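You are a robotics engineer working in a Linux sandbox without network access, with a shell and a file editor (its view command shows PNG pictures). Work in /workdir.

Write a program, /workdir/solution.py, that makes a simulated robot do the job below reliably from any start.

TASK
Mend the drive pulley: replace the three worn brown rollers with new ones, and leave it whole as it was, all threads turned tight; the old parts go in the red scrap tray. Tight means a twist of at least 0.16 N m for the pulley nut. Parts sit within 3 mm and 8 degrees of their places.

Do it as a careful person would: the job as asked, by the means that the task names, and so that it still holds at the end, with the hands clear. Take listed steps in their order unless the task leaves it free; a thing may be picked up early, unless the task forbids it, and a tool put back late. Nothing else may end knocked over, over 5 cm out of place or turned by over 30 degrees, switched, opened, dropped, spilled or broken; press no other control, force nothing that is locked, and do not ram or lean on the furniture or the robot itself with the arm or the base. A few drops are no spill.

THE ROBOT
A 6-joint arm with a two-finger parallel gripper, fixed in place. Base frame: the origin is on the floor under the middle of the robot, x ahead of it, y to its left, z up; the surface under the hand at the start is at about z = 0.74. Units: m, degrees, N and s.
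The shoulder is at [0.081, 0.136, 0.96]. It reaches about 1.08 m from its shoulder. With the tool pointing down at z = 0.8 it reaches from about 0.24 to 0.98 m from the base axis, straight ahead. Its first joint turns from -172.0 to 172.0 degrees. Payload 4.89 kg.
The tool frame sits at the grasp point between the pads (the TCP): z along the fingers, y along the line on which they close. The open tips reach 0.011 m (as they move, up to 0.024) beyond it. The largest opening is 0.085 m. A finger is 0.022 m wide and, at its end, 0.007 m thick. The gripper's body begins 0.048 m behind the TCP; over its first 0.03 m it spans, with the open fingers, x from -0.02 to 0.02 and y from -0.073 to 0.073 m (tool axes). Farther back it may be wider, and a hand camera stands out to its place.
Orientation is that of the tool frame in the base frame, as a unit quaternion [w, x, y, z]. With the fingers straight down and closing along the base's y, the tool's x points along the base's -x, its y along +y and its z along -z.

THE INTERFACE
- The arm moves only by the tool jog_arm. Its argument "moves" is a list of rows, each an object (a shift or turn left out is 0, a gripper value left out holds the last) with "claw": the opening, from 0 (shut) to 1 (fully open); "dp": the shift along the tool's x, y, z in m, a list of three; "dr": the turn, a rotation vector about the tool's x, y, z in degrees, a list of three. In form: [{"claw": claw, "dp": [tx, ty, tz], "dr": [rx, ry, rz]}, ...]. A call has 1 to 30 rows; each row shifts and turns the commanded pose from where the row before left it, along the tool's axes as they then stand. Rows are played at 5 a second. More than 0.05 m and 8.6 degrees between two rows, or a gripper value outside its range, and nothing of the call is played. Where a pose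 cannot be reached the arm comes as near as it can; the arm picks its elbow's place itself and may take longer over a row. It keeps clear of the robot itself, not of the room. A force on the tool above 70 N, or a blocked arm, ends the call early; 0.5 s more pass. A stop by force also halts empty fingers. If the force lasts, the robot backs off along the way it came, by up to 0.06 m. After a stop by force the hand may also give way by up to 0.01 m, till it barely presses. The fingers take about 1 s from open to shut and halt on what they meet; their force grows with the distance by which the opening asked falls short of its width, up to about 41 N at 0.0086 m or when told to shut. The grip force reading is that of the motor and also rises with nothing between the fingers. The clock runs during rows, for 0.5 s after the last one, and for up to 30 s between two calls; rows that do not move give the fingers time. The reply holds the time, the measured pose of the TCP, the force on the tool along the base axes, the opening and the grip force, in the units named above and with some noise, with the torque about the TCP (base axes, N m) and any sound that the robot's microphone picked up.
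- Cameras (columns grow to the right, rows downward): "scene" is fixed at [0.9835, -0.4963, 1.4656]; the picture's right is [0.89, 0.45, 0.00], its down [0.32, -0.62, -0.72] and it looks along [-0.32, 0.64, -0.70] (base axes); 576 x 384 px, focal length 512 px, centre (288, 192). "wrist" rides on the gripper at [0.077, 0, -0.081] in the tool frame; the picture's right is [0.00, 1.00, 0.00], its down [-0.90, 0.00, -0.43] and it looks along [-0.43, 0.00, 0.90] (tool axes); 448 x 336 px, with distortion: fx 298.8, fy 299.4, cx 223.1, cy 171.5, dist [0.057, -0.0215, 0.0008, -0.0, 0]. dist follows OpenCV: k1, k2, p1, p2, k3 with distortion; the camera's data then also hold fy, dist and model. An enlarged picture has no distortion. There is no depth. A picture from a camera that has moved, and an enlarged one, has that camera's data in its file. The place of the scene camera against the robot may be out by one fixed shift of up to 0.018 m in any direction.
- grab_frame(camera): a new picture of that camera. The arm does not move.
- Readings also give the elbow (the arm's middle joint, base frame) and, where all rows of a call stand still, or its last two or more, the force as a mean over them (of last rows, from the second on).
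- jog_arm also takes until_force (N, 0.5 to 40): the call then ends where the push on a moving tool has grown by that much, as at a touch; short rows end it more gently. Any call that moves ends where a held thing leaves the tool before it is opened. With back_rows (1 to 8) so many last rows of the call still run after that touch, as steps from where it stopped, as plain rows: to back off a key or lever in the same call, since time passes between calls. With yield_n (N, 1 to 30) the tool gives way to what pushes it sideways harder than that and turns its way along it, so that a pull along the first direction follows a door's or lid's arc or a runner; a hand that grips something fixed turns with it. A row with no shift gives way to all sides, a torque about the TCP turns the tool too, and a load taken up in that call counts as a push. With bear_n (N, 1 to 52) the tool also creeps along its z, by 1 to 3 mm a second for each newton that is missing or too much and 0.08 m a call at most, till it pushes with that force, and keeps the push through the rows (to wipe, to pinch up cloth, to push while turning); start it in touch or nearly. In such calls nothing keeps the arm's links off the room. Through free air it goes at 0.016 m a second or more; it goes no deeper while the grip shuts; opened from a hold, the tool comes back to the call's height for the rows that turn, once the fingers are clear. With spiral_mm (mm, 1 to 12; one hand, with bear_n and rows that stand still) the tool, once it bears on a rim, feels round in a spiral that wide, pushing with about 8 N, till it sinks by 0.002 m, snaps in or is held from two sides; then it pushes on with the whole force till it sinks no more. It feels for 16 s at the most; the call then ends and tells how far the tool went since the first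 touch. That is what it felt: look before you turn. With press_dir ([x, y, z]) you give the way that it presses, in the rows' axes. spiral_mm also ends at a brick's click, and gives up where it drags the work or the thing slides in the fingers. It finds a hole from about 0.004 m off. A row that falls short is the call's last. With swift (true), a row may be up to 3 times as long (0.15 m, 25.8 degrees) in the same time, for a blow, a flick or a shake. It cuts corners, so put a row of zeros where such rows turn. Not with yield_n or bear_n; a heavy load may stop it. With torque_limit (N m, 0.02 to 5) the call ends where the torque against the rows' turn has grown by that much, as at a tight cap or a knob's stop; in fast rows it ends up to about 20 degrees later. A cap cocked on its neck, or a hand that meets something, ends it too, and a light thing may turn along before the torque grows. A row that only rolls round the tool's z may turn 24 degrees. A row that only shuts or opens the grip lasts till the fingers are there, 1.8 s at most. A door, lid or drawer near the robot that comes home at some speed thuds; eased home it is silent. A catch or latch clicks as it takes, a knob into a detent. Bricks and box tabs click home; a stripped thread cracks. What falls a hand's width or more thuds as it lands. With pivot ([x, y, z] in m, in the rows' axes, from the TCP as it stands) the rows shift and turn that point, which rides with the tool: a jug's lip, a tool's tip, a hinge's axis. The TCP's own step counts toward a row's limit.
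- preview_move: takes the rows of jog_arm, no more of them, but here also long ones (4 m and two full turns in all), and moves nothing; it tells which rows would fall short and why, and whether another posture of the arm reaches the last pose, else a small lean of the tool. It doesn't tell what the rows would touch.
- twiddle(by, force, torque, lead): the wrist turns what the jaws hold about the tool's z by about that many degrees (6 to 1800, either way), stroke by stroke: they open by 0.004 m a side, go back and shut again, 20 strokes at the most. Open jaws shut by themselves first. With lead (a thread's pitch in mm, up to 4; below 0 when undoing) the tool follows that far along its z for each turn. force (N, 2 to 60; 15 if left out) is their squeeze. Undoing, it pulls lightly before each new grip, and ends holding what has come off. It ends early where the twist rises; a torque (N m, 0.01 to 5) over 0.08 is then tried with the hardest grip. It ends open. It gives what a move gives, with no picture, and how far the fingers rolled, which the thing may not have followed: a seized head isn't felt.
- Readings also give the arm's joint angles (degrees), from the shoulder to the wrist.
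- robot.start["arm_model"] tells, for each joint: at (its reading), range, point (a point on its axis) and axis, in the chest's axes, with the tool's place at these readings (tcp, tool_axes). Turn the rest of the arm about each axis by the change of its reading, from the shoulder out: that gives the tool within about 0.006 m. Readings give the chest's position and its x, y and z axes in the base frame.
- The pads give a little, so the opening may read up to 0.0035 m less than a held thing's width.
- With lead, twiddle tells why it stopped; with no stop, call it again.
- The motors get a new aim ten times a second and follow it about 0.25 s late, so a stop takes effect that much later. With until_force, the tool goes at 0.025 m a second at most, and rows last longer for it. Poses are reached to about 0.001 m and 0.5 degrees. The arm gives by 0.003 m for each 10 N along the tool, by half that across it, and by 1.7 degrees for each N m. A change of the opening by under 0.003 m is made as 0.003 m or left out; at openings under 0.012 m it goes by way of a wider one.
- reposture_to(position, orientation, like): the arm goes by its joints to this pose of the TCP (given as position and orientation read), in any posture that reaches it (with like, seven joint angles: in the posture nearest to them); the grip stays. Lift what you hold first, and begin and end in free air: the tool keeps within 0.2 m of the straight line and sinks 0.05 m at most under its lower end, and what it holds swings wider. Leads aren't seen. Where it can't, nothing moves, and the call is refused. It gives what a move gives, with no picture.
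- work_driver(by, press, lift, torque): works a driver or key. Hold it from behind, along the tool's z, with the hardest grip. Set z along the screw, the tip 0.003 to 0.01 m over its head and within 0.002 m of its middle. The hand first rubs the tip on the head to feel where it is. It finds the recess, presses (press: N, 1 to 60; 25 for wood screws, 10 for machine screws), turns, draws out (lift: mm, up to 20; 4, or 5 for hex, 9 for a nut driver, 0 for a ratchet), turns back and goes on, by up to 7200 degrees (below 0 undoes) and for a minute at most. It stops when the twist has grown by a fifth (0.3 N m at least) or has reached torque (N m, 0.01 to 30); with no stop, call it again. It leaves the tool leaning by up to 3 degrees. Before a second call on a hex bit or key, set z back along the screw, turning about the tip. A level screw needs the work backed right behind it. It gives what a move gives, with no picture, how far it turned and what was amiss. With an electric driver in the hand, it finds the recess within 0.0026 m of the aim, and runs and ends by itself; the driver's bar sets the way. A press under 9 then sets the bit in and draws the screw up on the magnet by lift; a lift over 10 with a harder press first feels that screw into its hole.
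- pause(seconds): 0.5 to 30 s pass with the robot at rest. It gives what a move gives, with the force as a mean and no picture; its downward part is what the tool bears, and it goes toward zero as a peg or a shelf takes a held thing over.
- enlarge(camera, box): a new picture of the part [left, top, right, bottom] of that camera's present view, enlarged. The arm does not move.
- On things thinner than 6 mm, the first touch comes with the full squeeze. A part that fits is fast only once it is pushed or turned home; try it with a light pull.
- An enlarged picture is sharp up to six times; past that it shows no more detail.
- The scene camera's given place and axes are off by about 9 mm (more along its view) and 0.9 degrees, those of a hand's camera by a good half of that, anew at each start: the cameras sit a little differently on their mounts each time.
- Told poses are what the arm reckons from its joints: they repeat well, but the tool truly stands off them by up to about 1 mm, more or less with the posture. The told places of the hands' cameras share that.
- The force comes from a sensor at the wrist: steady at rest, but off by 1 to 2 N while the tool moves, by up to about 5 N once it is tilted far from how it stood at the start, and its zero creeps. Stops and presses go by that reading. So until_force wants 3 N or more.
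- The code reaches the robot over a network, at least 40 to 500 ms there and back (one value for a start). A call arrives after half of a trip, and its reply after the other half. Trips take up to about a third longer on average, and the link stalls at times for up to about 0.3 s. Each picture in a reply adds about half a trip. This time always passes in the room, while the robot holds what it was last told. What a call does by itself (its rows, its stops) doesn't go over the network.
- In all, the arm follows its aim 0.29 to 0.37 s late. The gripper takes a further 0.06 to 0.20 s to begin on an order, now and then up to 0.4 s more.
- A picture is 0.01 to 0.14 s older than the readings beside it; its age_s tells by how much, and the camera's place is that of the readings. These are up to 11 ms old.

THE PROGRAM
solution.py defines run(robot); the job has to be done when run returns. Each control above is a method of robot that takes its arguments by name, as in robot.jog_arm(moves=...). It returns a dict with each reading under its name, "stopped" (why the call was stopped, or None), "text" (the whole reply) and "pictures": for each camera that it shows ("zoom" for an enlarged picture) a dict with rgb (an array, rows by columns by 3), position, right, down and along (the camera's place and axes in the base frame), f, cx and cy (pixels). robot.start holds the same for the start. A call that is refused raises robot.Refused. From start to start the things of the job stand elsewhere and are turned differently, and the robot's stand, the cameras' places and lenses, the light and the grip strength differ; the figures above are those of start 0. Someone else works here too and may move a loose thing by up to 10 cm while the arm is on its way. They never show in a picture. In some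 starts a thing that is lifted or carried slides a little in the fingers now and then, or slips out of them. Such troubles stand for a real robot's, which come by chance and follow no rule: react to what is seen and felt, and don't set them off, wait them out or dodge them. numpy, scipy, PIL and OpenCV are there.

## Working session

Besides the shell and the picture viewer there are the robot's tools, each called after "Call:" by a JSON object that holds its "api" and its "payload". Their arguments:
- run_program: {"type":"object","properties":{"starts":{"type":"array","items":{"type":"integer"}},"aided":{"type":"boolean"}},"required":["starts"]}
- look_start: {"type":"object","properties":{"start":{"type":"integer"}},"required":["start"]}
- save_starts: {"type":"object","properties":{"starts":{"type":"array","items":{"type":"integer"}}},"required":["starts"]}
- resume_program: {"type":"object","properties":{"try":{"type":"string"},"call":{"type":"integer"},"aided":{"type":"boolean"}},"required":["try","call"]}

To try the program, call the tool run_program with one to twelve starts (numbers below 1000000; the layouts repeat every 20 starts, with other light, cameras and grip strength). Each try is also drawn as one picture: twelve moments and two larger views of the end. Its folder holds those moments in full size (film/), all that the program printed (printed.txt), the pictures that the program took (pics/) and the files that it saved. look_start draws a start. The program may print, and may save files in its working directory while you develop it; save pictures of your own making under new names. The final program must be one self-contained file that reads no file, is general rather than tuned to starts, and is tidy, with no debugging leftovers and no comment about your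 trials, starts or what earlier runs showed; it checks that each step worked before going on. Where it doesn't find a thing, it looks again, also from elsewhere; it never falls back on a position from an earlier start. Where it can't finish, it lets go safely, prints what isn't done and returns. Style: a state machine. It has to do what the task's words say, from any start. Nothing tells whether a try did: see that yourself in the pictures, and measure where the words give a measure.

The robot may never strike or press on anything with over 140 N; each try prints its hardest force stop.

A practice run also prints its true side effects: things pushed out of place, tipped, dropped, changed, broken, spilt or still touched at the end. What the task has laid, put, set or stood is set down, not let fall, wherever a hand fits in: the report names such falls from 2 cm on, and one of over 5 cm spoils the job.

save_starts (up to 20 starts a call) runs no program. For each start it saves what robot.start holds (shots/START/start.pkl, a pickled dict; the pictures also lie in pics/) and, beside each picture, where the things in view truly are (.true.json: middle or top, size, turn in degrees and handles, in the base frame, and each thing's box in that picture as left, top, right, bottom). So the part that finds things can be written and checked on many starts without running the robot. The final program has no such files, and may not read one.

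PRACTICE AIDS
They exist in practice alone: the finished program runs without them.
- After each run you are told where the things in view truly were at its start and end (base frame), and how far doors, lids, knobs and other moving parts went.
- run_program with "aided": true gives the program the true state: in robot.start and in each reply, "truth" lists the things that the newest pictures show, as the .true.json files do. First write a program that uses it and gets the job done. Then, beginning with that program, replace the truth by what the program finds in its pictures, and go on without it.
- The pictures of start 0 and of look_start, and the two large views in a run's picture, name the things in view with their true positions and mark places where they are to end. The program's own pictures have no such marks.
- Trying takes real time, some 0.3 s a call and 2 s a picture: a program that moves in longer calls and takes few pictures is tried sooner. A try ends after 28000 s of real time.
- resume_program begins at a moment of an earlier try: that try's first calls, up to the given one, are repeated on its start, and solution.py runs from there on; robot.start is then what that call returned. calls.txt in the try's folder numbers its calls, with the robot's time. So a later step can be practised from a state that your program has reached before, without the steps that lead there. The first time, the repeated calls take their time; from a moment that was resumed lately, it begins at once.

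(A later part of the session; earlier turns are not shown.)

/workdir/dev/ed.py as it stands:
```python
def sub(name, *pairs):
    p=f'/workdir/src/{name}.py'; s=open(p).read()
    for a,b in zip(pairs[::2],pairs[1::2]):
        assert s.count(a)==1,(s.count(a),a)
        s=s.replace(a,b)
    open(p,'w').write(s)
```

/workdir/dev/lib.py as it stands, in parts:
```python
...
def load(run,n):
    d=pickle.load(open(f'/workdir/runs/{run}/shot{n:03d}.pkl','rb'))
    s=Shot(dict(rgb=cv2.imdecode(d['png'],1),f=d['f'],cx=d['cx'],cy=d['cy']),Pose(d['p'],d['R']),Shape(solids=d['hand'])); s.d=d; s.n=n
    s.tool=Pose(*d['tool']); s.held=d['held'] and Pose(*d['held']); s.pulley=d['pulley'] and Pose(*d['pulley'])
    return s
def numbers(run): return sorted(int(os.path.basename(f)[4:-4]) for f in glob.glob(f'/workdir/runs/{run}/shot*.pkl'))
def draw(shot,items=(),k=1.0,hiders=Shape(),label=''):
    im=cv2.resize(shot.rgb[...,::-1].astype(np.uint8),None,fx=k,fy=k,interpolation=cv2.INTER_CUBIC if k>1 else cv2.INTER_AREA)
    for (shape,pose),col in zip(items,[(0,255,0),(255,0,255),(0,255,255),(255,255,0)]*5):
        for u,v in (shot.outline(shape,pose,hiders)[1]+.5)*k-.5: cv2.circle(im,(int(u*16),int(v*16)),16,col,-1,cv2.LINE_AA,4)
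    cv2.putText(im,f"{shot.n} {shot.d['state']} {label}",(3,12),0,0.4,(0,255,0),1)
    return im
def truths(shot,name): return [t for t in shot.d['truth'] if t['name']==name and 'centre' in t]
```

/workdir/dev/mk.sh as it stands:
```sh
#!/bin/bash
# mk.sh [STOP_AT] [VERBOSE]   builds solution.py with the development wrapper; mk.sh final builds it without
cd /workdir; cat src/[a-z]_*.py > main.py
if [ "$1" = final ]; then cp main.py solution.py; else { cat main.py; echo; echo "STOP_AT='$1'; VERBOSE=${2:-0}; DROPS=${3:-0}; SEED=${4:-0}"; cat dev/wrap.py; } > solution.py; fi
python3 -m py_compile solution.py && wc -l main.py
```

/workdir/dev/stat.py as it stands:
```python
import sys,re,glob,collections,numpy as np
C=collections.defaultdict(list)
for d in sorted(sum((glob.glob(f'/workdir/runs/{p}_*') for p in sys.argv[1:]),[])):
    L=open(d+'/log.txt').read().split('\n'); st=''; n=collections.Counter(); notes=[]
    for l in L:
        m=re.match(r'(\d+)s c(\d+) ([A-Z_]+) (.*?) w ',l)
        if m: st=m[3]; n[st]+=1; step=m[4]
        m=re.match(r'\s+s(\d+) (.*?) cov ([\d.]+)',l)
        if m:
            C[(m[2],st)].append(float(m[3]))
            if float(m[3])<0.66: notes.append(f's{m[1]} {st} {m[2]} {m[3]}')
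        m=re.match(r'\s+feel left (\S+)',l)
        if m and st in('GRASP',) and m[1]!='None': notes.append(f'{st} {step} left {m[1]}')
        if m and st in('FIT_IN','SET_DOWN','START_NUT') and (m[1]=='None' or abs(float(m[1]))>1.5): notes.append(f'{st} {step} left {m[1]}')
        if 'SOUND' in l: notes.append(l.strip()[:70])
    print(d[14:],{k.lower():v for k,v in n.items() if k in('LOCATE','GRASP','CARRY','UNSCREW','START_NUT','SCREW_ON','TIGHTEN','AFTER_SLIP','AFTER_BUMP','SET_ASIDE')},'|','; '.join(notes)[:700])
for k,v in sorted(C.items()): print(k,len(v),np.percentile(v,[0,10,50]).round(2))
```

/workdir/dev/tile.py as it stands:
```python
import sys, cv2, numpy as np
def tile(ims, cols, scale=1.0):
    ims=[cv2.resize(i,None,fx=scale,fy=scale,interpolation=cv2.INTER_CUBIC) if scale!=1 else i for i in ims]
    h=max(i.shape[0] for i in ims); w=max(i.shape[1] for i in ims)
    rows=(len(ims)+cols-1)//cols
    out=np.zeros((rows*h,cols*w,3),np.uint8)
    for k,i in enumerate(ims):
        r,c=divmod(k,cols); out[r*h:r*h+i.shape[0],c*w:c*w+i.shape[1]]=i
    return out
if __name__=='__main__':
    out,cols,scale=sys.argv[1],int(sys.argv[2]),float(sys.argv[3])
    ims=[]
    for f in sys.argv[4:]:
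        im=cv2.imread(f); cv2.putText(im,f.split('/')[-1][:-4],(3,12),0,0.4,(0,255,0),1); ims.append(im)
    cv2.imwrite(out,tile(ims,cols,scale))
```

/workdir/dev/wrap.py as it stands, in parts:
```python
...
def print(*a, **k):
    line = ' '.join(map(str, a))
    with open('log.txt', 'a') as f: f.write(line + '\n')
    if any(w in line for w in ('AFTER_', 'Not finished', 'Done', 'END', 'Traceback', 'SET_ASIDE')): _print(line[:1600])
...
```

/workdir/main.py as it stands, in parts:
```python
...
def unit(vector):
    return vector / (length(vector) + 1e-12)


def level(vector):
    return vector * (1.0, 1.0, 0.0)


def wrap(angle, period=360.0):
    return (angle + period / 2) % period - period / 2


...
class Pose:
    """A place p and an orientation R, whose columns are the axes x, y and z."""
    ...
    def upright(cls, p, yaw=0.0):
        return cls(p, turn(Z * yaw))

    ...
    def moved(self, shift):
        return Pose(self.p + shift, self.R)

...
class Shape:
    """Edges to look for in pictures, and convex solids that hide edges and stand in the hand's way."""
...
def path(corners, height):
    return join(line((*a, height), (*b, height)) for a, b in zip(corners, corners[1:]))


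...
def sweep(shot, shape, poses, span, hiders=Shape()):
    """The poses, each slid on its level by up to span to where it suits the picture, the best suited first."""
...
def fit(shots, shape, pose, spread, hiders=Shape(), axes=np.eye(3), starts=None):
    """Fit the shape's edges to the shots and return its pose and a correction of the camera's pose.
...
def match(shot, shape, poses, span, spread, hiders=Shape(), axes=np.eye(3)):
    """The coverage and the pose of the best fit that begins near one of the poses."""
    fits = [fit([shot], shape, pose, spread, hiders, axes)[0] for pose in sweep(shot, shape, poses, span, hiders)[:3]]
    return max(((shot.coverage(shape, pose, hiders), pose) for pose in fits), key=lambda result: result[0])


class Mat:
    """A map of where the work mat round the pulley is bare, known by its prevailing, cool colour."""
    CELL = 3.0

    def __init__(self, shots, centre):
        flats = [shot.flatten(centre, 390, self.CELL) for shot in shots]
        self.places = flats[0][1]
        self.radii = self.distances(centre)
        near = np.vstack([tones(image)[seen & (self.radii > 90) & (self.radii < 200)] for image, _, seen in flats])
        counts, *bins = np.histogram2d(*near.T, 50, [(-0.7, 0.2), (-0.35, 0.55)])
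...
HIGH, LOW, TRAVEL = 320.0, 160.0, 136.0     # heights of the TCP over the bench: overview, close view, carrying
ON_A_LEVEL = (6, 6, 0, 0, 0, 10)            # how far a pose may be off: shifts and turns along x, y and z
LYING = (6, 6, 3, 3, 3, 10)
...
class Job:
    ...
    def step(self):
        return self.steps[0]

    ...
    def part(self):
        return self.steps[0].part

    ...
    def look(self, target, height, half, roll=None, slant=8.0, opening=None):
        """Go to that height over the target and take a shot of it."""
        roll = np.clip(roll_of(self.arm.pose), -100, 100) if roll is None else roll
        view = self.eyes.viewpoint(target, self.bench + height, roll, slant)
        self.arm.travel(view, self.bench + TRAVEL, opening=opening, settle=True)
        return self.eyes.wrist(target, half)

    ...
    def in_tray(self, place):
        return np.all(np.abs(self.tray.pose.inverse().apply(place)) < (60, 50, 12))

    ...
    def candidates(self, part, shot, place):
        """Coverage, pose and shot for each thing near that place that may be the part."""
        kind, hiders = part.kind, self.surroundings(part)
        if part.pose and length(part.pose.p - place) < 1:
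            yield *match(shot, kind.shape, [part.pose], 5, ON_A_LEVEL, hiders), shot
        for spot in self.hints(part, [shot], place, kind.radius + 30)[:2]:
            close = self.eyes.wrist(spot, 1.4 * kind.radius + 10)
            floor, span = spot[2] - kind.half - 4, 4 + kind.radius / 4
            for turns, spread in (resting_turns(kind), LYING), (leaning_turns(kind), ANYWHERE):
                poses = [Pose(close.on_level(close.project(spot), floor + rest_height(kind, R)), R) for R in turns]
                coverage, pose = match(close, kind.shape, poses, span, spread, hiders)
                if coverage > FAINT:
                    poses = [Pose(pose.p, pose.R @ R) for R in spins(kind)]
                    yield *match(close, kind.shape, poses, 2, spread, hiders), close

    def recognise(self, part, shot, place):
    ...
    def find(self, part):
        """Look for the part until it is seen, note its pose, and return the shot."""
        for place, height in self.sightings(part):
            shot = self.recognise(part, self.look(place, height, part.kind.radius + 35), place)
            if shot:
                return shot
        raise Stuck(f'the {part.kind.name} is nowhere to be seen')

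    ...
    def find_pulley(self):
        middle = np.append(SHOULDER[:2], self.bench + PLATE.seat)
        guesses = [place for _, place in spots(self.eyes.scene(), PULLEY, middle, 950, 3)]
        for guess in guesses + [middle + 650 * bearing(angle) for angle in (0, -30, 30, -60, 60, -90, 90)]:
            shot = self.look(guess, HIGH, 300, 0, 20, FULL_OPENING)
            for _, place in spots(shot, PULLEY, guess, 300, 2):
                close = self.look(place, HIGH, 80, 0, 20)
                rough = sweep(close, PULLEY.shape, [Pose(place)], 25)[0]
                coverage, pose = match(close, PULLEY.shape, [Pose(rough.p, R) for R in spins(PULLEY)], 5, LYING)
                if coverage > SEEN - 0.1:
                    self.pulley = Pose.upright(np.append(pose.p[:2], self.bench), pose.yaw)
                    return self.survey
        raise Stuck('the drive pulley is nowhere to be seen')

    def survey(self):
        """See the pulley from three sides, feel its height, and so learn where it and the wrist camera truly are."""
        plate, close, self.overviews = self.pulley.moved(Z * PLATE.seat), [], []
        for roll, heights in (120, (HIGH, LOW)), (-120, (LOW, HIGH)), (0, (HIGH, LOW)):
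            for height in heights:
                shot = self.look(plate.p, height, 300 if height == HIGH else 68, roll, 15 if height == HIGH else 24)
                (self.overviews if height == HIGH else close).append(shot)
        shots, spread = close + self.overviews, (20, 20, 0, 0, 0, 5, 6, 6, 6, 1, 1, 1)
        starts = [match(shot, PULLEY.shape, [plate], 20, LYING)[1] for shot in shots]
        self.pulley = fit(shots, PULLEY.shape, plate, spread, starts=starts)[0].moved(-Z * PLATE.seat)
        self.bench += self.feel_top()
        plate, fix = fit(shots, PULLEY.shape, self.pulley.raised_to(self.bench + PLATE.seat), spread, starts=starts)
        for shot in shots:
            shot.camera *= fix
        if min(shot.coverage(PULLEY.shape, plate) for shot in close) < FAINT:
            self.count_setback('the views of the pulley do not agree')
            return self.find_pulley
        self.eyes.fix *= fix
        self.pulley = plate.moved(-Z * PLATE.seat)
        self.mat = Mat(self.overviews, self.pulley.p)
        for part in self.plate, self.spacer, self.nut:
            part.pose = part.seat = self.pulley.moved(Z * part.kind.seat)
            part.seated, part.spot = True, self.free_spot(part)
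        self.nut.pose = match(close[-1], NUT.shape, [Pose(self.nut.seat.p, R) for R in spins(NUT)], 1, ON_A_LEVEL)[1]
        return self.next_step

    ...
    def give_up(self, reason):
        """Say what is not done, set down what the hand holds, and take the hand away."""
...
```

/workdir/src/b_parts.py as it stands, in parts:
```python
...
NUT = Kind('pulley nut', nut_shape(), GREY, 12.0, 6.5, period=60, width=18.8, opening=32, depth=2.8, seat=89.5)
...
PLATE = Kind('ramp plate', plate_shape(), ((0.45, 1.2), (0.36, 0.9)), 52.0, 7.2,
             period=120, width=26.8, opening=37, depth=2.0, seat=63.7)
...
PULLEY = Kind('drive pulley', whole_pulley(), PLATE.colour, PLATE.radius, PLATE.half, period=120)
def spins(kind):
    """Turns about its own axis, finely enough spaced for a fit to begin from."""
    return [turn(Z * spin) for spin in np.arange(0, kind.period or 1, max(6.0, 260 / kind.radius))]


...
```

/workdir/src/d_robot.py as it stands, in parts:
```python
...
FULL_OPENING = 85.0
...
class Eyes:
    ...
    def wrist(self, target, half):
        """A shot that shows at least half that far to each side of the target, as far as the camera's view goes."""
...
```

```bash
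cd /workdir; grep -H -B2 "left the tool" runs/0*/log.txt runs/0*/printed.txt 2>/dev/null | cut -c1-220; ls runs
```

```text
runs/016_start7/log.txt-      c242 t451.6 jog1 p[700.8 -475.3 769.3] j7 13.4 F[-0.4 0.7 0.5] Tz 0.06 w 28.1 
runs/016_start7/log.txt-452s c242 CARRY ramp plate to the pulley w 28.1 z 769.3 roll 13 F 0.5 T 0.06
runs/016_start7/log.txt:      c243 t453.3 jog5 p[701.0 -475.2 876.9] j7 13.4 F[0.1 -0.2 -0.7] Tz 0.0 w 0.0 stopped in row 5: the held thing left the tool; the commanded pose is now the measured one
002_start0
003_start0
004_start0
005_start0
006_start0
007_start0
008_start0
009_start0
010_start0
010_start1
010_start17
010_start8
011_start0
012_start0
012_start1
012_start8
013_start0
014_start2
014_start3
014_start4
014_start5
014_start6
014_start8
015_start4
015_start7
016_start4
016_start7
016_start9
017_start7
018_start7
019_start7
```

```bash
cd /workdir/dev; cat ed.py; python3 - <<'E'
from ed import sub
sub('b_parts', "width=15.2, opening=19, depth=1.5, two_way=True, rolls=True)\nNEW", "width=15.2, opening=18, depth=1.5, two_way=True, rolls=True)\nNEW",
    "width=15.2, opening=19, depth", "width=15.2, opening=18, depth")
sub('e_job', """        if part.seated and part.kind.rolls:     # halfway between touching the next roller and touching the guide
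            pose = pose.moved(0.7 * unit(level(pose.p - self.pulley.p)))
""", """        if part.seated and part.kind.rolls:     # the fingers pass between the guide fin and the next rollers
            inwards = (1.2, 2.0, 0.4)[len(self.step.misses) % 3]
            pose = pose.moved(inwards * unit(level(self.pulley.p - pose.p)))
""",
"""    def look(self, target, height, half, roll=None, slant=8.0, opening=None):""", """    def look(self, target, height, half, roll=None, slant=8.0):""",
"""self.bench + TRAVEL, opening=opening, settle=True)
        return self.eyes.wrist(target, half)""", """self.bench + TRAVEL, opening=FULL_OPENING, settle=True)
        return self.eyes.wrist(target, half)""",
"self.look(centre, HIGH, half, roll, 20, FULL_OPENING)", "self.look(centre, HIGH, half, roll, 20)",
"self.look(guess, HIGH, 300, 0, 20, FULL_OPENING)", "self.look(guess, HIGH, 300, 0, 20)",
"LOW, 68, roll, 10, FULL_OPENING)", "LOW, 68, roll, 10)",
"7.0 if kind is PLATE else 4.5", "4.5 if kind.rolls else 7.0",
"(5.5 if goal == 'pulley' and kind.rolls else 9)", "(4.5 if goal == 'pulley' and kind.rolls else 9)",
"""        self.first_shot = None if self.part.seated else self.find(self.part)
        return self.approach
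""", """        if not self.part.seated:
            self.first_shot = self.find(self.part)
            if self.arm.pose.p[2] > self.bench + HIGH - 10:     # seen from afar only
                self.first_shot = self.find(self.part)
        return self.approach
""",
"""                state = self.give_up(reason)
""", """                state = self.when_stuck(reason)
""",
"""    def clear_hand(self):
""", """    def when_stuck(self, reason):
        \"\"\"A worn roller that has fallen into the tray may stay there if it cannot be taken again.\"\"\"
        if self.steps and self.step.goal == 'tray' and not self.arm.grip and self.in_tray(self.part.pose.p):
            self.scrapped.append(self.part)
            return self.step_done
        return self.give_up(reason)

    def clear_hand(self):
""")
E
cd ..; dev/mk.sh none 1
```

```text
def sub(name, *pairs):
    p=f'/workdir/src/{name}.py'; s=open(p).read()
    for a,b in zip(pairs[::2],pairs[1::2]):
        assert s.count(a)==1,(s.count(a),a)
        s=s.replace(a,b)
    open(p,'w').write(s)
1502 main.py
```

Call:
{"api": "run_program", "payload": {"starts": [10,11,12,13,14,15], "aided": true}}

```text
start 10: the program ran to its end; ended at 562 s after 311 calls; force stops 0; side effects: none; picture: runs/020_start10/film.png
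truly, at the start (base frame, m): new blue roller middle [0.56, -0.125, 0.756], turned 172.0 degrees; new blue roller middle [0.553, -0.169, 0.756], turned 172.0 degrees; new blue roller middle [0.547, -0.213, 0.756], turned 172.0 degrees; ramp plate middle [0.545, -0.37, 0.804], turned -90.0 degrees; spacer ring middle [0.545, -0.37, 0.817], turned -90.0 degrees; pulley nut middle [0.545, -0.37, 0.829], turned -90.0 degrees; red scrap tray top [0.564, -0.528, 0.744], turned -71.0 degrees; red scrap tray middle [0.564, -0.528, 0.754], turned -71.0 degrees
truly, at the end (base frame, m): ramp plate middle [0.545, -0.37, 0.804], turned -90.0 degrees; spacer ring middle [0.545, -0.369, 0.817], turned -91.0 degrees; pulley nut middle [0.545, -0.37, 0.829], turned 69.0 degrees; worn brown roller middle [0.549, -0.537, 0.754], turned -60.0 degrees; worn brown roller middle [0.536, -0.502, 0.754], turned -60.0 degrees; worn brown roller middle [0.569, -0.49, 0.754], turned 120.0 degrees; red scrap tray top [0.564, -0.528, 0.744], turned -71.0 degrees; red scrap tray middle [0.564, -0.528, 0.754], turned -71.0 degrees; roller board middle [0.642, -0.182, 0.745], turned -98.0 degrees
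Done: the worn rollers are in the tray, the new ones are in, and the pulley nut is tight.
END t 562.1 bench 739.72 calls 311

start 11: the program ran to its end; ended at 527 s after 309 calls; force stops 0; side effects: none; picture: runs/020_start11/film.png
truly, at the start (base frame, m): new blue roller middle [0.535, -0.268, 0.756], turned -175.0 degrees; new blue roller middle [0.539, -0.312, 0.756], turned -175.0 degrees; new blue roller middle [0.543, -0.355, 0.756], turned -175.0 degrees; ramp plate middle [0.545, -0.47, 0.804], turned -90.0 degrees; spacer ring middle [0.545, -0.47, 0.817], turned -90.0 degrees; pulley nut middle [0.545, -0.47, 0.829], turned -90.0 degrees; red scrap tray top [0.531, -0.623, 0.744], turned -73.0 degrees; brass thumb nut middle [0.628, -0.047, 0.764], turned -90.0 degrees; brass thumb nut middle [0.628, -0.097, 0.764], turned -90.0 degrees; brass thumb nut middle [0.628, -0.147, 0.764], turned -90.0 degrees; brass thumb nut middle [0.678, -0.047, 0.764], turned -90.0 degrees; pressure gauge middle [0.721, -0.08, 0.77], turned -90.0 degrees; nut board middle [0.673, -0.096, 0.748], turned -90.0 degrees; yellow air inlet middle [0.721, -0.14, 0.766], turned -90.0 degrees; roller board middle [0.628, -0.303, 0.745], turned -85.0 degrees; blue test plate middle [0.823, -0.093, 0.754], turned -90.0 degrees
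truly, at the end (base frame, m): ramp plate middle [0.545, -0.47, 0.804], turned -90.0 degrees; spacer ring middle [0.546, -0.469, 0.817], turned -92.0 degrees; pulley nut middle [0.545, -0.47, 0.829], turned 66.0 degrees; worn brown roller middle [0.547, -0.616, 0.754], turned -60.0 degrees; worn brown roller middle [0.506, -0.6, 0.754], turned -60.0 degrees; worn brown roller middle [0.538, -0.586, 0.754], turned 120.0 degrees; red scrap tray top [0.531, -0.623, 0.744], turned -73.0 degrees; red scrap tray middle [0.531, -0.623, 0.754], turned -73.0 degrees; roller board middle [0.628, -0.303, 0.745], turned -85.0 degrees
Done: the worn rollers are in the tray, the new ones are in, and the pulley nut is tight.
END t 526.7 bench 740.22 calls 309

start 12: the program ran to its end; ended at 505 s after 300 calls; force stops 0; side effects: none; picture: runs/020_start12/film.png
truly, at the start (base frame, m): new blue roller middle [0.629, 0.225, 0.756], turned -115.0 degrees; new blue roller middle [0.669, 0.206, 0.756], turned -115.0 degrees; new blue roller middle [0.709, 0.188, 0.756], turned -115.0 degrees; white roller middle [0.66, 0.11, 0.786], turned 135.0 degrees; ramp plate middle [0.682, 0.088, 0.804], turned -45.0 degrees; spacer ring middle [0.682, 0.088, 0.817], turned -45.0 degrees; pulley nut middle [0.682, 0.088, 0.829], turned -45.0 degrees; red scrap tray top [0.799, -0.05, 0.744], turned -11.0 degrees; brass thumb nut middle [0.477, 0.411, 0.764], turned -45.0 degrees; brass thumb nut middle [0.513, 0.375, 0.764], turned -45.0 degrees; brass thumb nut middle [0.442, 0.446, 0.764], turned -45.0 degrees; pressure gauge middle [0.531, 0.489, 0.77], turned -45.0 degrees; brass thumb nut middle [0.477, 0.482, 0.764], turned -45.0 degrees; yellow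 air inlet middle [0.573, 0.446, 0.766], turned -45.0 degrees; nut board middle [0.508, 0.443, 0.748], turned -45.0 degrees; blue test plate middle [0.612, 0.551, 0.754], turned -45.0 degrees
truly, at the end (base frame, m): ramp plate middle [0.682, 0.088, 0.804], turned -45.0 degrees; spacer ring middle [0.682, 0.088, 0.817], turned -30.0 degrees; pulley nut middle [0.682, 0.088, 0.829], turned 115.0 degrees; worn brown roller middle [0.829, -0.075, 0.754], turned -30.0 degrees; worn brown roller middle [0.766, -0.062, 0.754], turned -30.0 degrees; worn brown roller middle [0.774, -0.026, 0.754], turned -180.0 degrees; red scrap tray top [0.799, -0.05, 0.744], turned -11.0 degrees; red scrap tray middle [0.799, -0.05, 0.754], turned -11.0 degrees; roller board middle [0.706, 0.288, 0.745], turned -25.0 degrees
Done: the worn rollers are in the tray, the new ones are in, and the pulley nut is tight.
END t 504.5 bench 739.12 calls 300

start 13: the program ran to its end; ended at 520 s after 304 calls; force stops 0; side effects: none; picture: runs/020_start13/film.png
truly, at the start (base frame, m): new blue roller middle [0.673, -0.225, 0.756], turned 179.0 degrees; new blue roller middle [0.672, -0.269, 0.756], turned 179.0 degrees; new blue roller middle [0.671, -0.313, 0.756], turned 179.0 degrees; ramp plate middle [0.695, -0.42, 0.804], turned -90.0 degrees; spacer ring middle [0.695, -0.42, 0.817], turned -90.0 degrees; pulley nut middle [0.695, -0.42, 0.829], turned -90.0 degrees; worn brown roller middle [0.668, -0.404, 0.786], turned 150.0 degrees; red scrap tray top [0.749, -0.622, 0.744], turned -108.0 degrees
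truly, at the end (base frame, m): ramp plate middle [0.694, -0.42, 0.804], turned -90.0 degrees; spacer ring middle [0.695, -0.42, 0.817], turned -91.0 degrees; pulley nut middle [0.695, -0.42, 0.829], turned 131.0 degrees; worn brown roller middle [0.721, -0.65, 0.754], turned -90.0 degrees; worn brown roller middle [0.743, -0.588, 0.754], turned -60.0 degrees; worn brown roller middle [0.731, -0.614, 0.754], turned 90.0 degrees; red scrap tray top [0.749, -0.622, 0.744], turned -108.0 degrees; red scrap tray middle [0.749, -0.622, 0.754], turned -108.0 degrees; roller board middle [0.762, -0.271, 0.745], turned -91.0 degrees
Done: the worn rollers are in the tray, the new ones are in, and the pulley nut is tight.
END t 520.1 bench 740.12 calls 304

start 14: the program ran to its end; ended at 556 s after 305 calls; force stops 0; side effects: none; picture: runs/020_start14/film.png
truly, at the start (base frame, m): new blue roller middle [0.565, -0.166, 0.756], turned 175.0 degrees; new blue roller middle [0.561, -0.21, 0.756], turned 175.0 degrees; new blue roller middle [0.558, -0.254, 0.756], turned 175.0 degrees; white roller middle [0.518, -0.435, 0.786], turned -150.0 degrees; ramp plate middle [0.545, -0.42, 0.804], turned -90.0 degrees; spacer ring middle [0.545, -0.42, 0.817], turned -90.0 degrees; pulley nut middle [0.545, -0.42, 0.829], turned -90.0 degrees; worn brown roller middle [0.518, -0.404, 0.786], turned 150.0 degrees; red scrap tray top [0.574, -0.612, 0.744], turned -68.0 degrees
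truly, at the end (base frame, m): ramp plate middle [0.544, -0.42, 0.804], turned -90.0 degrees; spacer ring middle [0.545, -0.419, 0.817], turned -90.0 degrees; pulley nut middle [0.545, -0.42, 0.829], turned 70.0 degrees; worn brown roller middle [0.593, -0.608, 0.754], turned -60.0 degrees; worn brown roller middle [0.547, -0.591, 0.754], turned -60.0 degrees; worn brown roller middle [0.579, -0.574, 0.754], turned 120.0 degrees; red scrap tray top [0.574, -0.612, 0.744], turned -68.0 degrees; red scrap tray middle [0.574, -0.612, 0.754], turned -68.0 degrees
Done: the worn rollers are in the tray, the new ones are in, and the pulley nut is tight.
END t 555.5 bench 739.82 calls 305

start 15: the program ran to its end; ended at 1514 s after 929 calls; force stops 0; side effects: none; picture: runs/020_start15/film.png
truly, at the start (base frame, m): new blue roller middle [0.575, 0.29, 0.756], turned -123.0 degrees; new blue roller middle [0.612, 0.266, 0.756], turned -123.0 degrees; new blue roller middle [0.649, 0.243, 0.756], turned -123.0 degrees; ramp plate middle [0.753, 0.159, 0.804], turned -45.0 degrees; spacer ring middle [0.753, 0.159, 0.817], turned -45.0 degrees; pulley nut middle [0.753, 0.159, 0.829], turned -45.0 degrees; red scrap tray top [0.695, 0.05, 0.744], turned -36.0 degrees; red scrap tray middle [0.695, 0.05, 0.754], turned -36.0 degrees
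truly, at the end (base frame, m): new blue roller middle [0.775, 0.137, 0.786], turned 132.0 degrees; new blue roller middle [0.723, 0.151, 0.786], turned -168.0 degrees; new blue roller middle [0.761, 0.189, 0.786], turned -108.0 degrees; white roller middle [0.784, 0.167, 0.786], turned 15.0 degrees; white roller middle [0.731, 0.182, 0.786], turned 135.0 degrees; white roller middle [0.745, 0.13, 0.786], turned -104.0 degrees; ramp plate middle [0.852, 0.027, 0.747], turned -29.0 degrees; spacer ring middle [0.78, 0.301, 0.746], turned -56.0 degrees; pulley nut middle [0.737, 0.279, 0.746], turned 60.0 degrees; worn brown roller middle [0.687, 0.036, 0.754], turned 0.0 degrees; worn brown roller middle [0.657, 0.055, 0.754], turned 0.0 degrees; worn brown roller middle [0.678, 0.084, 0.754], turned -180.0 degrees; red scrap tray top [0.695, 0.05, 0.744], turned -36.0 degrees; red scrap tray middle [0.695, 0.05, 0.754], turned -36.0 degrees; roller board middle [0.661, 0.342, 0.745], turned -33.0 degrees
326s c185 SET_ASIDE new roller to the pulley w 15.2 z 820.5 roll -68 F 0.3 T -0.02
376s c217 SET_ASIDE new roller to the pulley w 15.2 z 821.6 roll -66 F 0.1 T -0.02
426s c249 SET_ASIDE new roller to the pulley w 15.2 z 822.1 roll -66 F 0.2 T -0.02
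475s c281 SET_ASIDE new roller to the pulley w 14.7 z 821.0 roll -66 F -0.1 T -0.02
525s c313 SET_ASIDE new roller to the pulley w 15.2 z 822.0 roll -66 F 0.1 T -0.02
576s c345 SET_ASIDE new roller to the pulley w 15.2 z 821.3 roll 114 F 0.1 T -0.01
627s c377 SET_ASIDE new roller to the pulley w 15.2 z 821.8 roll -66 F 0.6 T -0.02
678s c409 SET_ASIDE new roller to the pulley w 15.2 z 821.7 roll -66 F 0.4 T -0.03
728s c441 SET_ASIDE new roller to the pulley w 14.7 z 822.1 roll -66 F 0.0 T -0.01
852s c518 SET_ASIDE new roller to the pulley w 14.7 z 820.2 roll 49 F 0.0 T -0.01
903s c550 SET_ASIDE new roller to the pulley w 15.2 z 821.3 roll 50 F 0.0 T -0.02
956s c582 SET_ASIDE new roller to the pulley w 15.2 z 821.5 roll -131 F 0.2 T -0.02
1037s c634 SET_ASIDE ramp plate to the pulley w 28.0 z 840.5 roll 22 F -1.5 T -0.01
1090s c666 SET_ASIDE ramp plate to the pulley w 28.0 z 840.5 roll 21 F -2.0 T -0.01
1140s c698 SET_ASIDE ramp plate to the pulley w 28.0 z 840.5 roll 21 F -1.7 T -0.02
1192s c730 SET_ASIDE ramp plate to the pulley w 28.0 z 839.5 roll 21 F -2.3 T 0.0
1243s c762 SET_ASIDE ramp plate to the pulley w 28.0 z 840.1 roll 21 F -2.6 T -0.01
1295s c794 SET_ASIDE ramp plate to the pulley w 28.0 z 840.4 roll 21 F -1.9 T -0.01
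1347s c826 SET_ASIDE ramp plate to the pulley w 28.0 z 840.3 roll 22 F -2.0 T -0.01
1398s c858 SET_ASIDE ramp plate to the pulley w 28.0 z 840.6 roll 21 F -2.4 T 0.0
1449s c890 SET_ASIDE ramp plate to the pulley w 28.0 z 839.8 roll 21 F -1.9 T 0.0
1500s c922 SET_ASIDE ramp plate to the pulley w 28.0 z 839.9 roll 21 F -1.9 T -0.01
Not finished: too many tries at bringing the ramp plate to the pulley.
END t 1514.2 bench 739.82 calls 929
```

```bash
cd /workdir; python3 dev/stat.py 020 | cut -c1-420; sed -n 1,30p runs/020_start15/log.txt | cut -c1-170 | grep -v "^      c"; grep -n "SET_ASIDE" runs/020_start15/log.txt | head -1
```

```text
020_start10 {'locate': 13, 'grasp': 12, 'unscrew': 8, 'carry': 12, 'start_nut': 1, 'screw_on': 7, 'tighten': 1} | s185 ALIGN new roller 0.33; s216 APPROACH ramp plate 0.21; s219 LOCATE ramp plate 0.17; FIT_IN spacer ring to the pulley left -1.7
020_start11 {'locate': 12, 'grasp': 12, 'unscrew': 8, 'carry': 12, 'start_nut': 1, 'screw_on': 7, 'tighten': 1} | s187 ALIGN new roller 0.62
020_start12 {'locate': 12, 'grasp': 12, 'unscrew': 8, 'carry': 12, 'start_nut': 1, 'screw_on': 7, 'tighten': 1} | 
020_start13 {'locate': 12, 'grasp': 12, 'unscrew': 8, 'carry': 12, 'start_nut': 1, 'screw_on': 7, 'tighten': 1} | s11 SURVEY drive pulley 0.59; s166 ALIGN new roller 0.33; s211 CHECK_ROLLERS new roller 0.65
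020_start14 {'locate': 12, 'grasp': 12, 'unscrew': 8, 'carry': 12, 'start_nut': 1, 'screw_on': 7, 'tighten': 1} | 
020_start15 {'locate': 32, 'grasp': 31, 'unscrew': 8, 'carry': 53, 'set_aside': 22} | FIT_IN new roller to the pulley left 4.6; FIT_IN new roller to the pulley left 4.2; FIT_IN new roller to the pulley left 5.7; FIT_IN new roller to the pulley left 5.6; FIT_IN new roller to the pulley left 5.8; FIT_IN new roller to the pulley left 5.9; FIT_IN new roller to the pulley left 5.8; FIT_IN new roller to the pulley left 7.4
('drive pulley', 'FIND_PULLEY') 6 [0.86 0.87 0.92]
('drive pulley', 'SURVEY') 36 [0.59 0.78 0.88]
('new roller', 'ALIGN') 30 [0.33 0.57 0.67]
('new roller', 'APPROACH') 30 [0.85 0.91 0.99]
('new roller', 'CHECK_ROLLERS') 18 [0.65 0.7  0.82]
('new roller', 'LOCATE') 78 [0.69 0.81 0.92]
('new roller', 'RELEASE') 18 [0.88 0.9  0.97]
('pulley nut', 'ALIGN') 5 [0.96 0.97 0.98]
('pulley nut', 'APPROACH') 11 [0.96 0.98 1.  ]
('pulley nut', 'LOCATE') 5 [0.91 0.94 0.98]
('pulley nut', 'RELEASE') 6 [0.95 0.96 0.98]
('pulley nut', 'SURVEY') 6 [0.91 0.92 0.96]
('ramp plate', 'ALIGN') 15 [0.91 0.91 0.92]
('ramp plate', 'APPROACH') 22 [0.21 0.88 0.93]
('ramp plate', 'LOCATE') 20 [0.17 0.94 0.97]
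('ramp plate', 'RELEASE') 11 [0.74 0.88 0.95]
('scrap tray', 'CARRY') 18 [0.89 0.93 1.  ]
('scrap tray', 'CHECK_ALL') 5 [0.96 0.97 1.  ]
('scrap tray', 'INSPECT') 12 [0.96 0.97 1.  ]
('spacer ring', 'ALIGN') 5 [0.85 0.88 0.95]
('spacer ring', 'APPROACH') 11 [0.9  0.92 0.97]
('spacer ring', 'LOCATE') 5 [0.86 0.87 0.92]
('spacer ring', 'RELEASE') 11 [0.93 0.96 0.99]
('white roller', 'CHECK_ROLLERS') 18 [0.7  0.72 0.86]
('worn roller', 'APPROACH') 18 [0.92 0.93 1.  ]
('worn roller', 'CHECK_ALL') 19 [0.68 0.72 0.91]
('worn roller', 'RELEASE') 18 [0.76 0.79 0.92]
0s c0 FIND_PULLEY pulley nut to the mat w 85.1 z 1041.3 roll -15 F 0.0 T 0.0
    s5 drive pulley cov 0.86 at[746.4 160.3 800.0] d[1.7 0.0 -3.7] yaw 71.1 axis[0.02 -0.00 1.00] err[-6.6 1.3 -4.0] yaw -45 tilt 0
4s c5 SURVEY pulley nut to the mat w 85.1 z 1060.3 roll 0 F 0.4 T 0.0
    s9 drive pulley cov 0.83 at[754.2 162.2 800.1] d[7.8 1.8 -3.6] yaw 71.0 axis[-0.01 -0.01 1.00] 
    s11 drive pulley cov 0.81 at[754.4 156.6 799.9] d[8.0 -3.7 -3.8] yaw 71.0 axis[0.00 0.01 1.00] 
    s17 drive pulley cov 0.81 at[749.5 159.3 799.8] d[3.1 -1.0 -3.9] yaw 70.9 axis[0.01 -0.00 1.00] err[-3.5 0.3 -4.2] yaw -45 tilt 0
    s7 drive pulley cov 0.76 at[756.5 165.1 803.5] d[10.1 4.7 -0.2] yaw 74.7 axis[0.00 -0.00 1.00] 
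    s13 drive pulley cov 0.75 at[756.2 150.4 807.4] d[9.8 -10.0 3.7] yaw 72.9 axis[0.01 -0.03 1.00] 
    s15 drive pulley cov 0.85 at[746.1 160.2 802.4] d[-0.2 -0.2 -1.3] yaw 74.7 axis[0.02 -0.00 1.00] 
    joint at[752.7 159.4 803.7] yaw 71.0 axis[0.00 0.00 1.00] err[-0.3 0.4 -0.3] yaw -45 tilt 0 fix[0.80 1.65 -2.06][-0.83 -0.23 -0.21]
    feel left -0.2 off[0.0 0.2 -0.2] F 1.2
    joint at[752.7 159.4 803.5] yaw 71.0 axis[0.00 0.00 1.00] err[-0.3 0.4 -0.5] yaw -45 tilt 0 fix[0.83 1.57 -1.89][-0.83 -0.24 -0.21]
    s17 pulley nut cov 0.98 at[752.7 159.5 829.3] d[0.0 0.1 0.0] yaw 15.6 axis[-0.00 -0.00 1.00] 
28s c20 LOCATE pulley nut to the mat w 0.0 z 885.0 roll -0 F 0.1 T -0.01
28s c20 APPROACH pulley nut to the mat w 0.0 z 885.0 roll -0 F 0.1 T -0.01
    s22 pulley nut cov 1.00 at[752.8 159.3 829.3] d[0.1 -0.2 0.0] yaw 14.8 axis[-0.00 -0.00 1.00] err[-0.2 0.3 0.3] yaw -45 tilt 0
32s c22 GRASP pulley nut to the mat w 32.0 z 880.4 roll 136 F 0.0 T 0.01
261:326s c185 SET_ASIDE new roller to the pulley w 15.2 z 820.5 roll -68 F 0.3 T -0.02
```

```bash
cd /workdir/dev; cat lib.py; cat > /tmp/y.py <<'E'
from lib import *
run='020_start15'
for n in (5,9,11,17,7):
    s,d=load(run,n)[:2] if isinstance(load(run,n),tuple) else (load(run,n),None)
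    print(n,end=': ')
    p0=np.array([752.7,159.4,803.7])
    base=match(s,PULLEY.shape,[Pose.upright(p0,75)],20,(6,6,3,3,3,10))[1]
    for y in range(66,86,2):
        c,p=match(s,PULLEY.shape,[Pose.upright(base.p,y)],3,(6,6,3,3,3,10)); print(f'{y}>{p.yaw:.1f}:{c:.2f}',end=' ')
    print()
E
PYTHONPATH=. python3 /tmp/y.py
```

```text
import sys,pickle,json,glob,os,time,numpy as np,cv2
PARTS=[f for f in sorted(glob.glob('/workdir/src/[a-z]_*.py'))]
exec(compile(''.join(open(f).read() for f in PARTS),'/workdir/main.py','exec'))
open('/workdir/main.py','w').write(''.join(open(f).read() for f in PARTS))
from tile import tile
KINDS={k.name:k for k in (NUT,SPACER,PLATE,WORN,NEW,SOUND,TRAY,PULLEY)}
TN={'worn brown roller':WORN,'new blue roller':NEW,'red scrap tray':TRAY,'pulley nut':NUT,'spacer ring':SPACER,'ramp plate':PLATE,'white roller':SOUND}
def load(run,n):
    d=pickle.load(open(f'/workdir/runs/{run}/shot{n:03d}.pkl','rb'))
    s=Shot(dict(rgb=cv2.imdecode(d['png'],1),f=d['f'],cx=d['cx'],cy=d['cy']),Pose(d['p'],d['R']),Shape(solids=d['hand'])); s.d=d; s.n=n
    s.tool=Pose(*d['tool']); s.held=d['held'] and Pose(*d['held']); s.pulley=d['pulley'] and Pose(*d['pulley'])
    return s
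def numbers(run): return sorted(int(os.path.basename(f)[4:-4]) for f in glob.glob(f'/workdir/runs/{run}/shot*.pkl'))
def draw(shot,items=(),k=1.0,hiders=Shape(),label=''):
    im=cv2.resize(shot.rgb[...,::-1].astype(np.uint8),None,fx=k,fy=k,interpolation=cv2.INTER_CUBIC if k>1 else cv2.INTER_AREA)
    for (shape,pose),col in zip(items,[(0,255,0),(255,0,255),(0,255,255),(255,255,0)]*5):
        for u,v in (shot.outline(shape,pose,hiders)[1]+.5)*k-.5: cv2.circle(im,(int(u*16),int(v*16)),16,col,-1,cv2.LINE_AA,4)
    cv2.putText(im,f"{shot.n} {shot.d['state']} {label}",(3,12),0,0.4,(0,255,0),1)
    return im
def truths(shot,name): return [t for t in shot.d['truth'] if t['name']==name and 'centre' in t]Traceback (most recent call last):
  File "/tmp/y.py", line 1, in <module>
    from lib import *
  File "/workdir/dev/lib.py", line 1, in <module>
    import sys,pickle,json,glob,os,time,numpy as np,cv2
ModuleNotFoundError: No module named 'cv2'
```

```bash
cd /workdir/dev; echo $PYTHONPATH; cp /tmp/y.py t_y.py; python3 t_y.py
```

```text
5: 66>63.7:0.78 68>69.9:0.79 70>69.9:0.80 72>74.7:0.96 74>74.7:0.95 76>74.7:0.95 78>78.8:0.84 80>78.8:0.84 82>79.9:0.80 84>85.1:0.78 
9: 66>67.6:0.75 68>69.6:0.79 70>69.6:0.79 72>71.1:0.83 74>74.8:0.94 76>74.8:0.94 78>79.0:0.82 80>79.0:0.82 82>81.8:0.78 84>85.3:0.75 
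11: 66>67.7:0.74 68>69.5:0.77 70>70.9:0.81 72>71.0:0.81 74>74.8:0.94 76>74.8:0.94 78>79.0:0.82 80>79.0:0.81 82>81.7:0.75 84>85.3:0.72 
17: 66>67.6:0.75 68>69.7:0.80 70>70.7:0.80 72>71.0:0.81 74>74.8:0.66 76>75.1:0.66 78>78.9:0.81 80>79.0:0.81 82>80.6:0.77 84>85.2:0.74 
7: 66>68.0:0.63 68>70.5:0.68 70>72.3:0.71 72>72.8:0.76 74>76.0:0.76 76>76.1:0.76 78>76.0:0.74 80>76.1:0.75 82>76.3:0.75 84>83.9:0.67 
```

```bash
cd /workdir/dev; cat > t_y.py <<'E'
from lib import *
run='020_start15'; s=load(run,17)
p0=np.array([752.7,159.4,803.7])
base=match(s,PULLEY.shape,[Pose.upright(p0,75)],20,(6,6,3,3,3,10))[1]; print(base.p,base.z)
ims=[]
for y in (71,75):
    c,p=match(s,PULLEY.shape,[Pose.upright(base.p,y)],3,(6,6,3,3,3,10)); print(c,p.p,p.z); ims.append(draw(s,[(PULLEY.shape,p)],2))
cv2.imwrite('/tmp/t.png',np.hstack(ims))
E
python3 t_y.py
```

```text
[746.79898091 159.20451319 804.11405224] [0.03373282 0.00210157 0.99942868]
0.8130841121495327 [749.45999167 159.32913682 799.78155389] [ 0.01495713 -0.0033819   0.99988242]
0.9184952978056427 [749.44237673 159.29396434 799.83030397] [ 0.0143512  -0.00390146  0.9998894 ]
```

View /tmp/t.png

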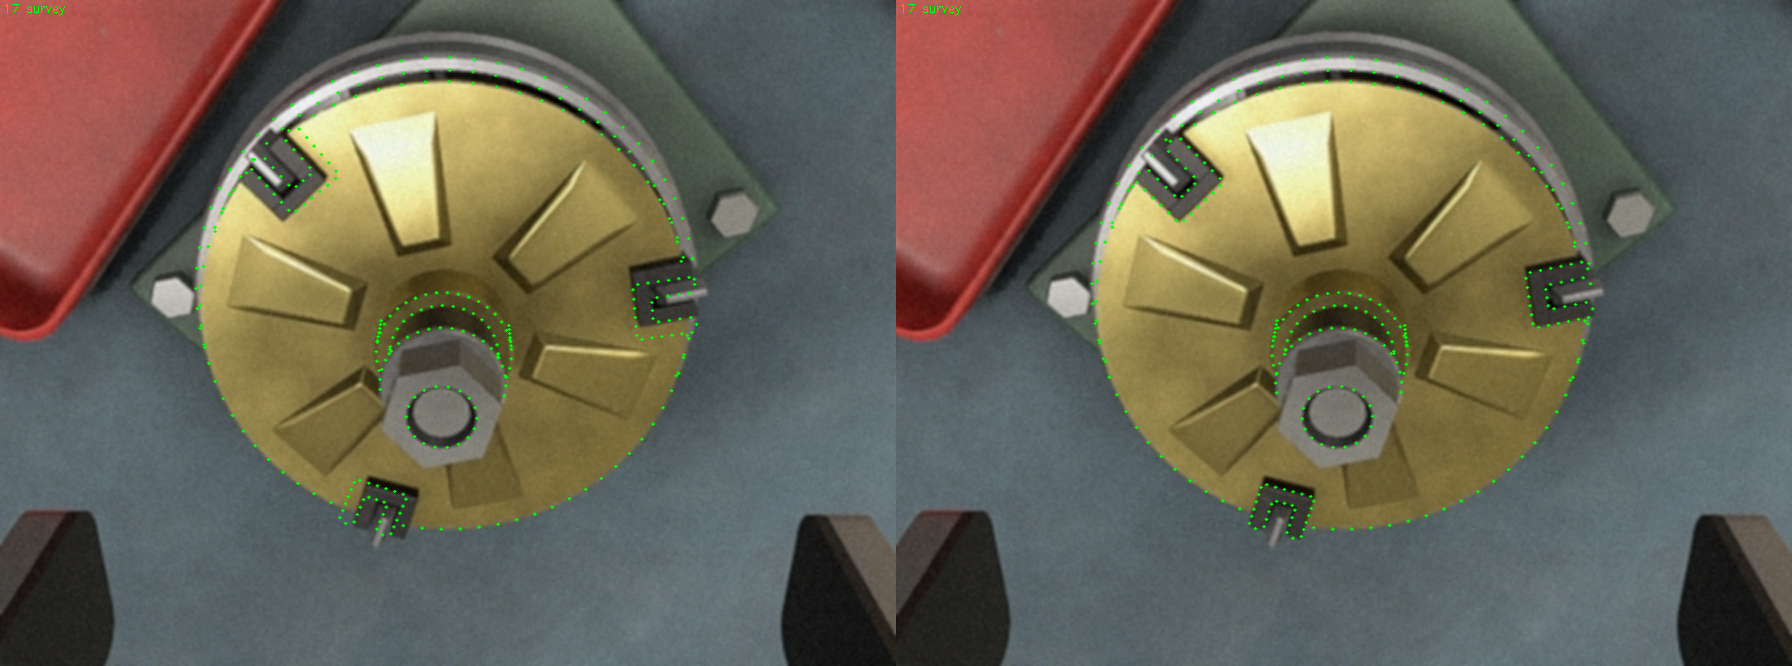

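```bash
cd /workdir/dev; python3 - <<'E'
from ed import sub
sub('b_parts', "for spin in np.arange(0, kind.period or 1, max(6.0, 260 / kind.radius))]", "for spin in np.arange(-kind.period / 2, kind.period / 2 + 1, 15 if kind.radius < 20 else 2.5)]")
sub('c_vision', """class Mat:
""", """def match_turned(shot, kind, pose, span, spread, hiders=Shape()):
    \"\"\"The same for a thing near that pose, however it is turned about its own axis.\"\"\"
    rough = sweep(shot, kind.shape, [pose], span, hiders)[0]
    return match(shot, kind.shape, [Pose(rough.p, rough.R @ R) for R in spins(kind)], 4, spread, hiders)


class Mat:
""")
sub('e_job', "yield *match(shot, kind.shape, [part.pose], 5, ON_A_LEVEL, hiders), shot", "yield *match_turned(shot, kind, part.pose, 5, ON_A_LEVEL, hiders), shot",
"""                    poses = [Pose(pose.p, pose.R @ R) for R in spins(kind)]
                    yield *match(close, kind.shape, poses, 2, spread, hiders), close
""", """                    yield *match_turned(close, kind, pose, 2, spread, hiders), close
""",
"""                close = self.look(place, HIGH, 80, 0, 20)
                rough = sweep(close, PULLEY.shape, [Pose(place)], 25)[0]
                coverage, pose = match(close, PULLEY.shape, [Pose(rough.p, R) for R in spins(PULLEY)], 5, LYING)
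""", """                coverage, pose = match_turned(self.look(place, HIGH, 80, 0, 20), PULLEY, Pose(place), 25, LYING)
""",
"starts = [match(shot, PULLEY.shape, [plate], 20, LYING)[1] for shot in shots]", "starts = [match_turned(shot, PULLEY, plate, 20, LYING)[1] for shot in shots]",
"self.nut.pose = match(close[-1], NUT.shape, [Pose(self.nut.seat.p, R) for R in spins(NUT)], 1, ON_A_LEVEL)[1]", "self.nut.pose = match_turned(close[-1], NUT, self.nut.seat, 1, ON_A_LEVEL)[1]")
E
cat > t_y.py <<'E'
from lib import *
from multiprocessing import Pool
def one(run):
    cv2.setNumThreads(1)
    S=[load(run,n) for n in numbers(run)[:10]]
    f=[s for s in S if s.d['state']=='find_pulley'][-1]; S=[s for s in S if s.d['state']=='survey'][:6]
    if len(S)<6: return run
    t=truths(f,'ramp plate')[0]; p0=np.array(t['centre'])*1e3; rng=np.random.default_rng(1); out=run+' '
    for k in range(2):
        t0=time.time()
        c,pose=match_turned(f,PULLEY,Pose(np.append(p0[:2]+rng.uniform(-12,12,2),803.7)),25,LYING)
        plate=Pose.upright(np.append(pose.p[:2],803.7),pose.yaw+(0,4)[k])
        R=[match_turned(s,PULLEY,plate,20,LYING) for s in S]
        P,fix=fit(S,PULLEY.shape,plate,(20,20,0,0,0,5,6,6,6,1,1,1),starts=[r[1] for r in R])
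        cov=[]
        for s in S:
            c0=s.camera; s.camera=c0*fix; cov.append(s.coverage(PULLEY.shape,P)); s.camera=c0
        out+=f"| {c:.2f} {wrap(pose.yaw-t['yaw'],120):.1f} mincov {min(r[0] for r in R):.2f} maxyaw {max(abs(wrap(r[1].yaw-t['yaw'],120)) for r in R):.1f} -> {(P.p-p0).round(1)[:2]} {wrap(P.yaw-t['yaw'],120):.1f} cov {min(cov):.2f} {time.time()-t0:.1f}s"
    return out
runs=[os.path.basename(d) for d in sorted(glob.glob('/workdir/runs/01[2456]_*')+glob.glob('/workdir/runs/020_*'))]
with Pool(4) as p:
    for l in p.map(one,runs): print(l)
E
nproc; OMP_NUM_THREADS=1 python3 t_y.py
```

```text
2
012_start0 | 0.93 -0.2 mincov 0.87 maxyaw 0.4 -> [ 0.3 -0. ] -0.3 cov 0.86 10.9s| 0.93 -0.2 mincov 0.88 maxyaw 0.3 -> [ 0.3 -0.1] -0.1 cov 0.85 10.7s
012_start1 | 0.95 -0.5 mincov 0.65 maxyaw 0.8 -> [0.2 0.3] -0.5 cov 0.83 9.3s| 0.95 -0.5 mincov 0.64 maxyaw 0.6 -> [0.2 0.3] -0.4 cov 0.83 8.4s
012_start8 | 0.93 -0.5 mincov 0.69 maxyaw 1.9 -> [0.8 0.1] -0.5 cov 0.83 11.3s| 0.93 -0.4 mincov 0.68 maxyaw 3.4 -> [0.8 0.1] -0.3 cov 0.82 10.6s
014_start2 | 0.94 -0.2 mincov 0.89 maxyaw 0.4 -> [1.  0.9] -0.3 cov 0.88 9.2s| 0.94 -0.2 mincov 0.89 maxyaw 0.4 -> [1.  0.9] -0.2 cov 0.88 8.4s
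014_start3 | 0.92 -0.0 mincov 0.49 maxyaw 0.3 -> [0.  0.9] 0.1 cov 0.79 10.3s| 0.92 -0.0 mincov 0.80 maxyaw 0.1 -> [0.  0.9] 0.3 cov 0.79 11.1s
014_start4 | 0.94 -0.1 mincov 0.54 maxyaw 1.8 -> [0.3 0.2] -0.0 cov 0.90 9.8s| 0.94 -0.1 mincov 0.56 maxyaw 0.2 -> [0.3 0.2] 0.1 cov 0.90 8.1s
014_start5 | 0.96 -0.5 mincov 0.82 maxyaw 0.6 -> [ 0.2 -0.2] -0.4 cov 0.82 10.6s| 0.96 -0.5 mincov 0.82 maxyaw 0.5 -> [ 0.2 -0.2] -0.3 cov 0.82 11.3s
014_start6 | 0.94 -0.2 mincov 0.85 maxyaw 0.3 -> [0.4 0.3] 0.2 cov 0.83 9.7s| 0.94 -0.2 mincov 0.86 maxyaw 0.2 -> [0.4 0.3] 0.4 cov 0.83 8.1s
014_start8 | 0.94 -0.5 mincov 0.70 maxyaw 1.7 -> [0.8 0.1] -0.3 cov 0.84 10.6s| 0.94 -0.5 mincov 0.70 maxyaw 3.4 -> [0.8 0.1] -0.2 cov 0.83 10.8s
015_start4 | 0.95 -0.0 mincov 0.56 maxyaw 1.7 -> [0.4 0.2] -0.1 cov 0.89 11.7s| 0.95 -0.0 mincov 0.54 maxyaw 1.3 -> [0.4 0.2] 0.1 cov 0.89 11.1s
015_start7 | 0.93 -0.4 mincov 0.82 maxyaw 0.5 -> [-0.2 -0.4] -0.4 cov 0.81 9.1s| 0.93 -0.4 mincov 0.83 maxyaw 2.2 -> [-0.2 -0.4] -0.3 cov 0.81 9.9s
016_start4 | 0.94 -0.0 mincov 0.53 maxyaw 1.8 -> [0.3 0.1] 0.3 cov 0.91 11.7s| 0.94 -0.0 mincov 0.52 maxyaw 2.4 -> [0.3 0.1] 0.4 cov 0.91 11.8s
016_start7 | 0.92 -0.4 mincov 0.83 maxyaw 0.6 -> [-0.2 -0.4] -0.3 cov 0.81 10.7s| 0.92 -0.4 mincov 0.83 maxyaw 0.5 -> [-0.2 -0.4] -0.1 cov 0.81 11.0s
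016_start9 | 0.97 -0.4 mincov 0.87 maxyaw 0.6 -> [-0.2  0.6] -0.4 cov 0.88 11.5s| 0.97 -0.4 mincov 0.89 maxyaw 0.6 -> [-0.2  0.6] -0.3 cov 0.88 11.0s
020_start10 | 0.94 -0.1 mincov 0.82 maxyaw 1.3 -> [0.7 0. ] -0.0 cov 0.83 9.1s| 0.95 -0.1 mincov 0.81 maxyaw 0.6 -> [0.7 0. ] 0.1 cov 0.82 10.1s
020_start11 | 0.93 0.1 mincov 0.86 maxyaw 0.3 -> [-0.5  0.7] -0.2 cov 0.86 11.8s| 0.93 0.1 mincov 0.86 maxyaw 0.2 -> [-0.5  0.7] -0.0 cov 0.86 11.6s
020_start12 | 0.91 -0.5 mincov 0.84 maxyaw 0.6 -> [-0.2  1. ] -0.3 cov 0.83 5.3s| 0.91 -0.6 mincov 0.84 maxyaw 0.5 -> [-0.2  1. ] -0.2 cov 0.83 4.0s
020_start13 | 0.93 -0.6 mincov 0.83 maxyaw 2.1 -> [0.2 0.3] -0.2 cov 0.82 5.1s| 0.94 -0.6 mincov 0.83 maxyaw 2.0 -> [0.2 0.3] -0.0 cov 0.82 5.2s
020_start14 | 0.88 -0.6 mincov 0.73 maxyaw 0.7 -> [0.4 0.1] -0.3 cov 0.78 5.3s| 0.88 -0.6 mincov 0.74 maxyaw 0.6 -> [0.4 0.1] -0.2 cov 0.78 4.2s
020_start15 | 0.95 -0.3 mincov 0.75 maxyaw 1.1 -> [-0.3  0.4] -0.1 cov 0.77 4.9s| 0.95 -0.3 mincov 0.75 maxyaw 1.1 -> [-0.3  0.4] 0.0 cov 0.77 4.9s
```

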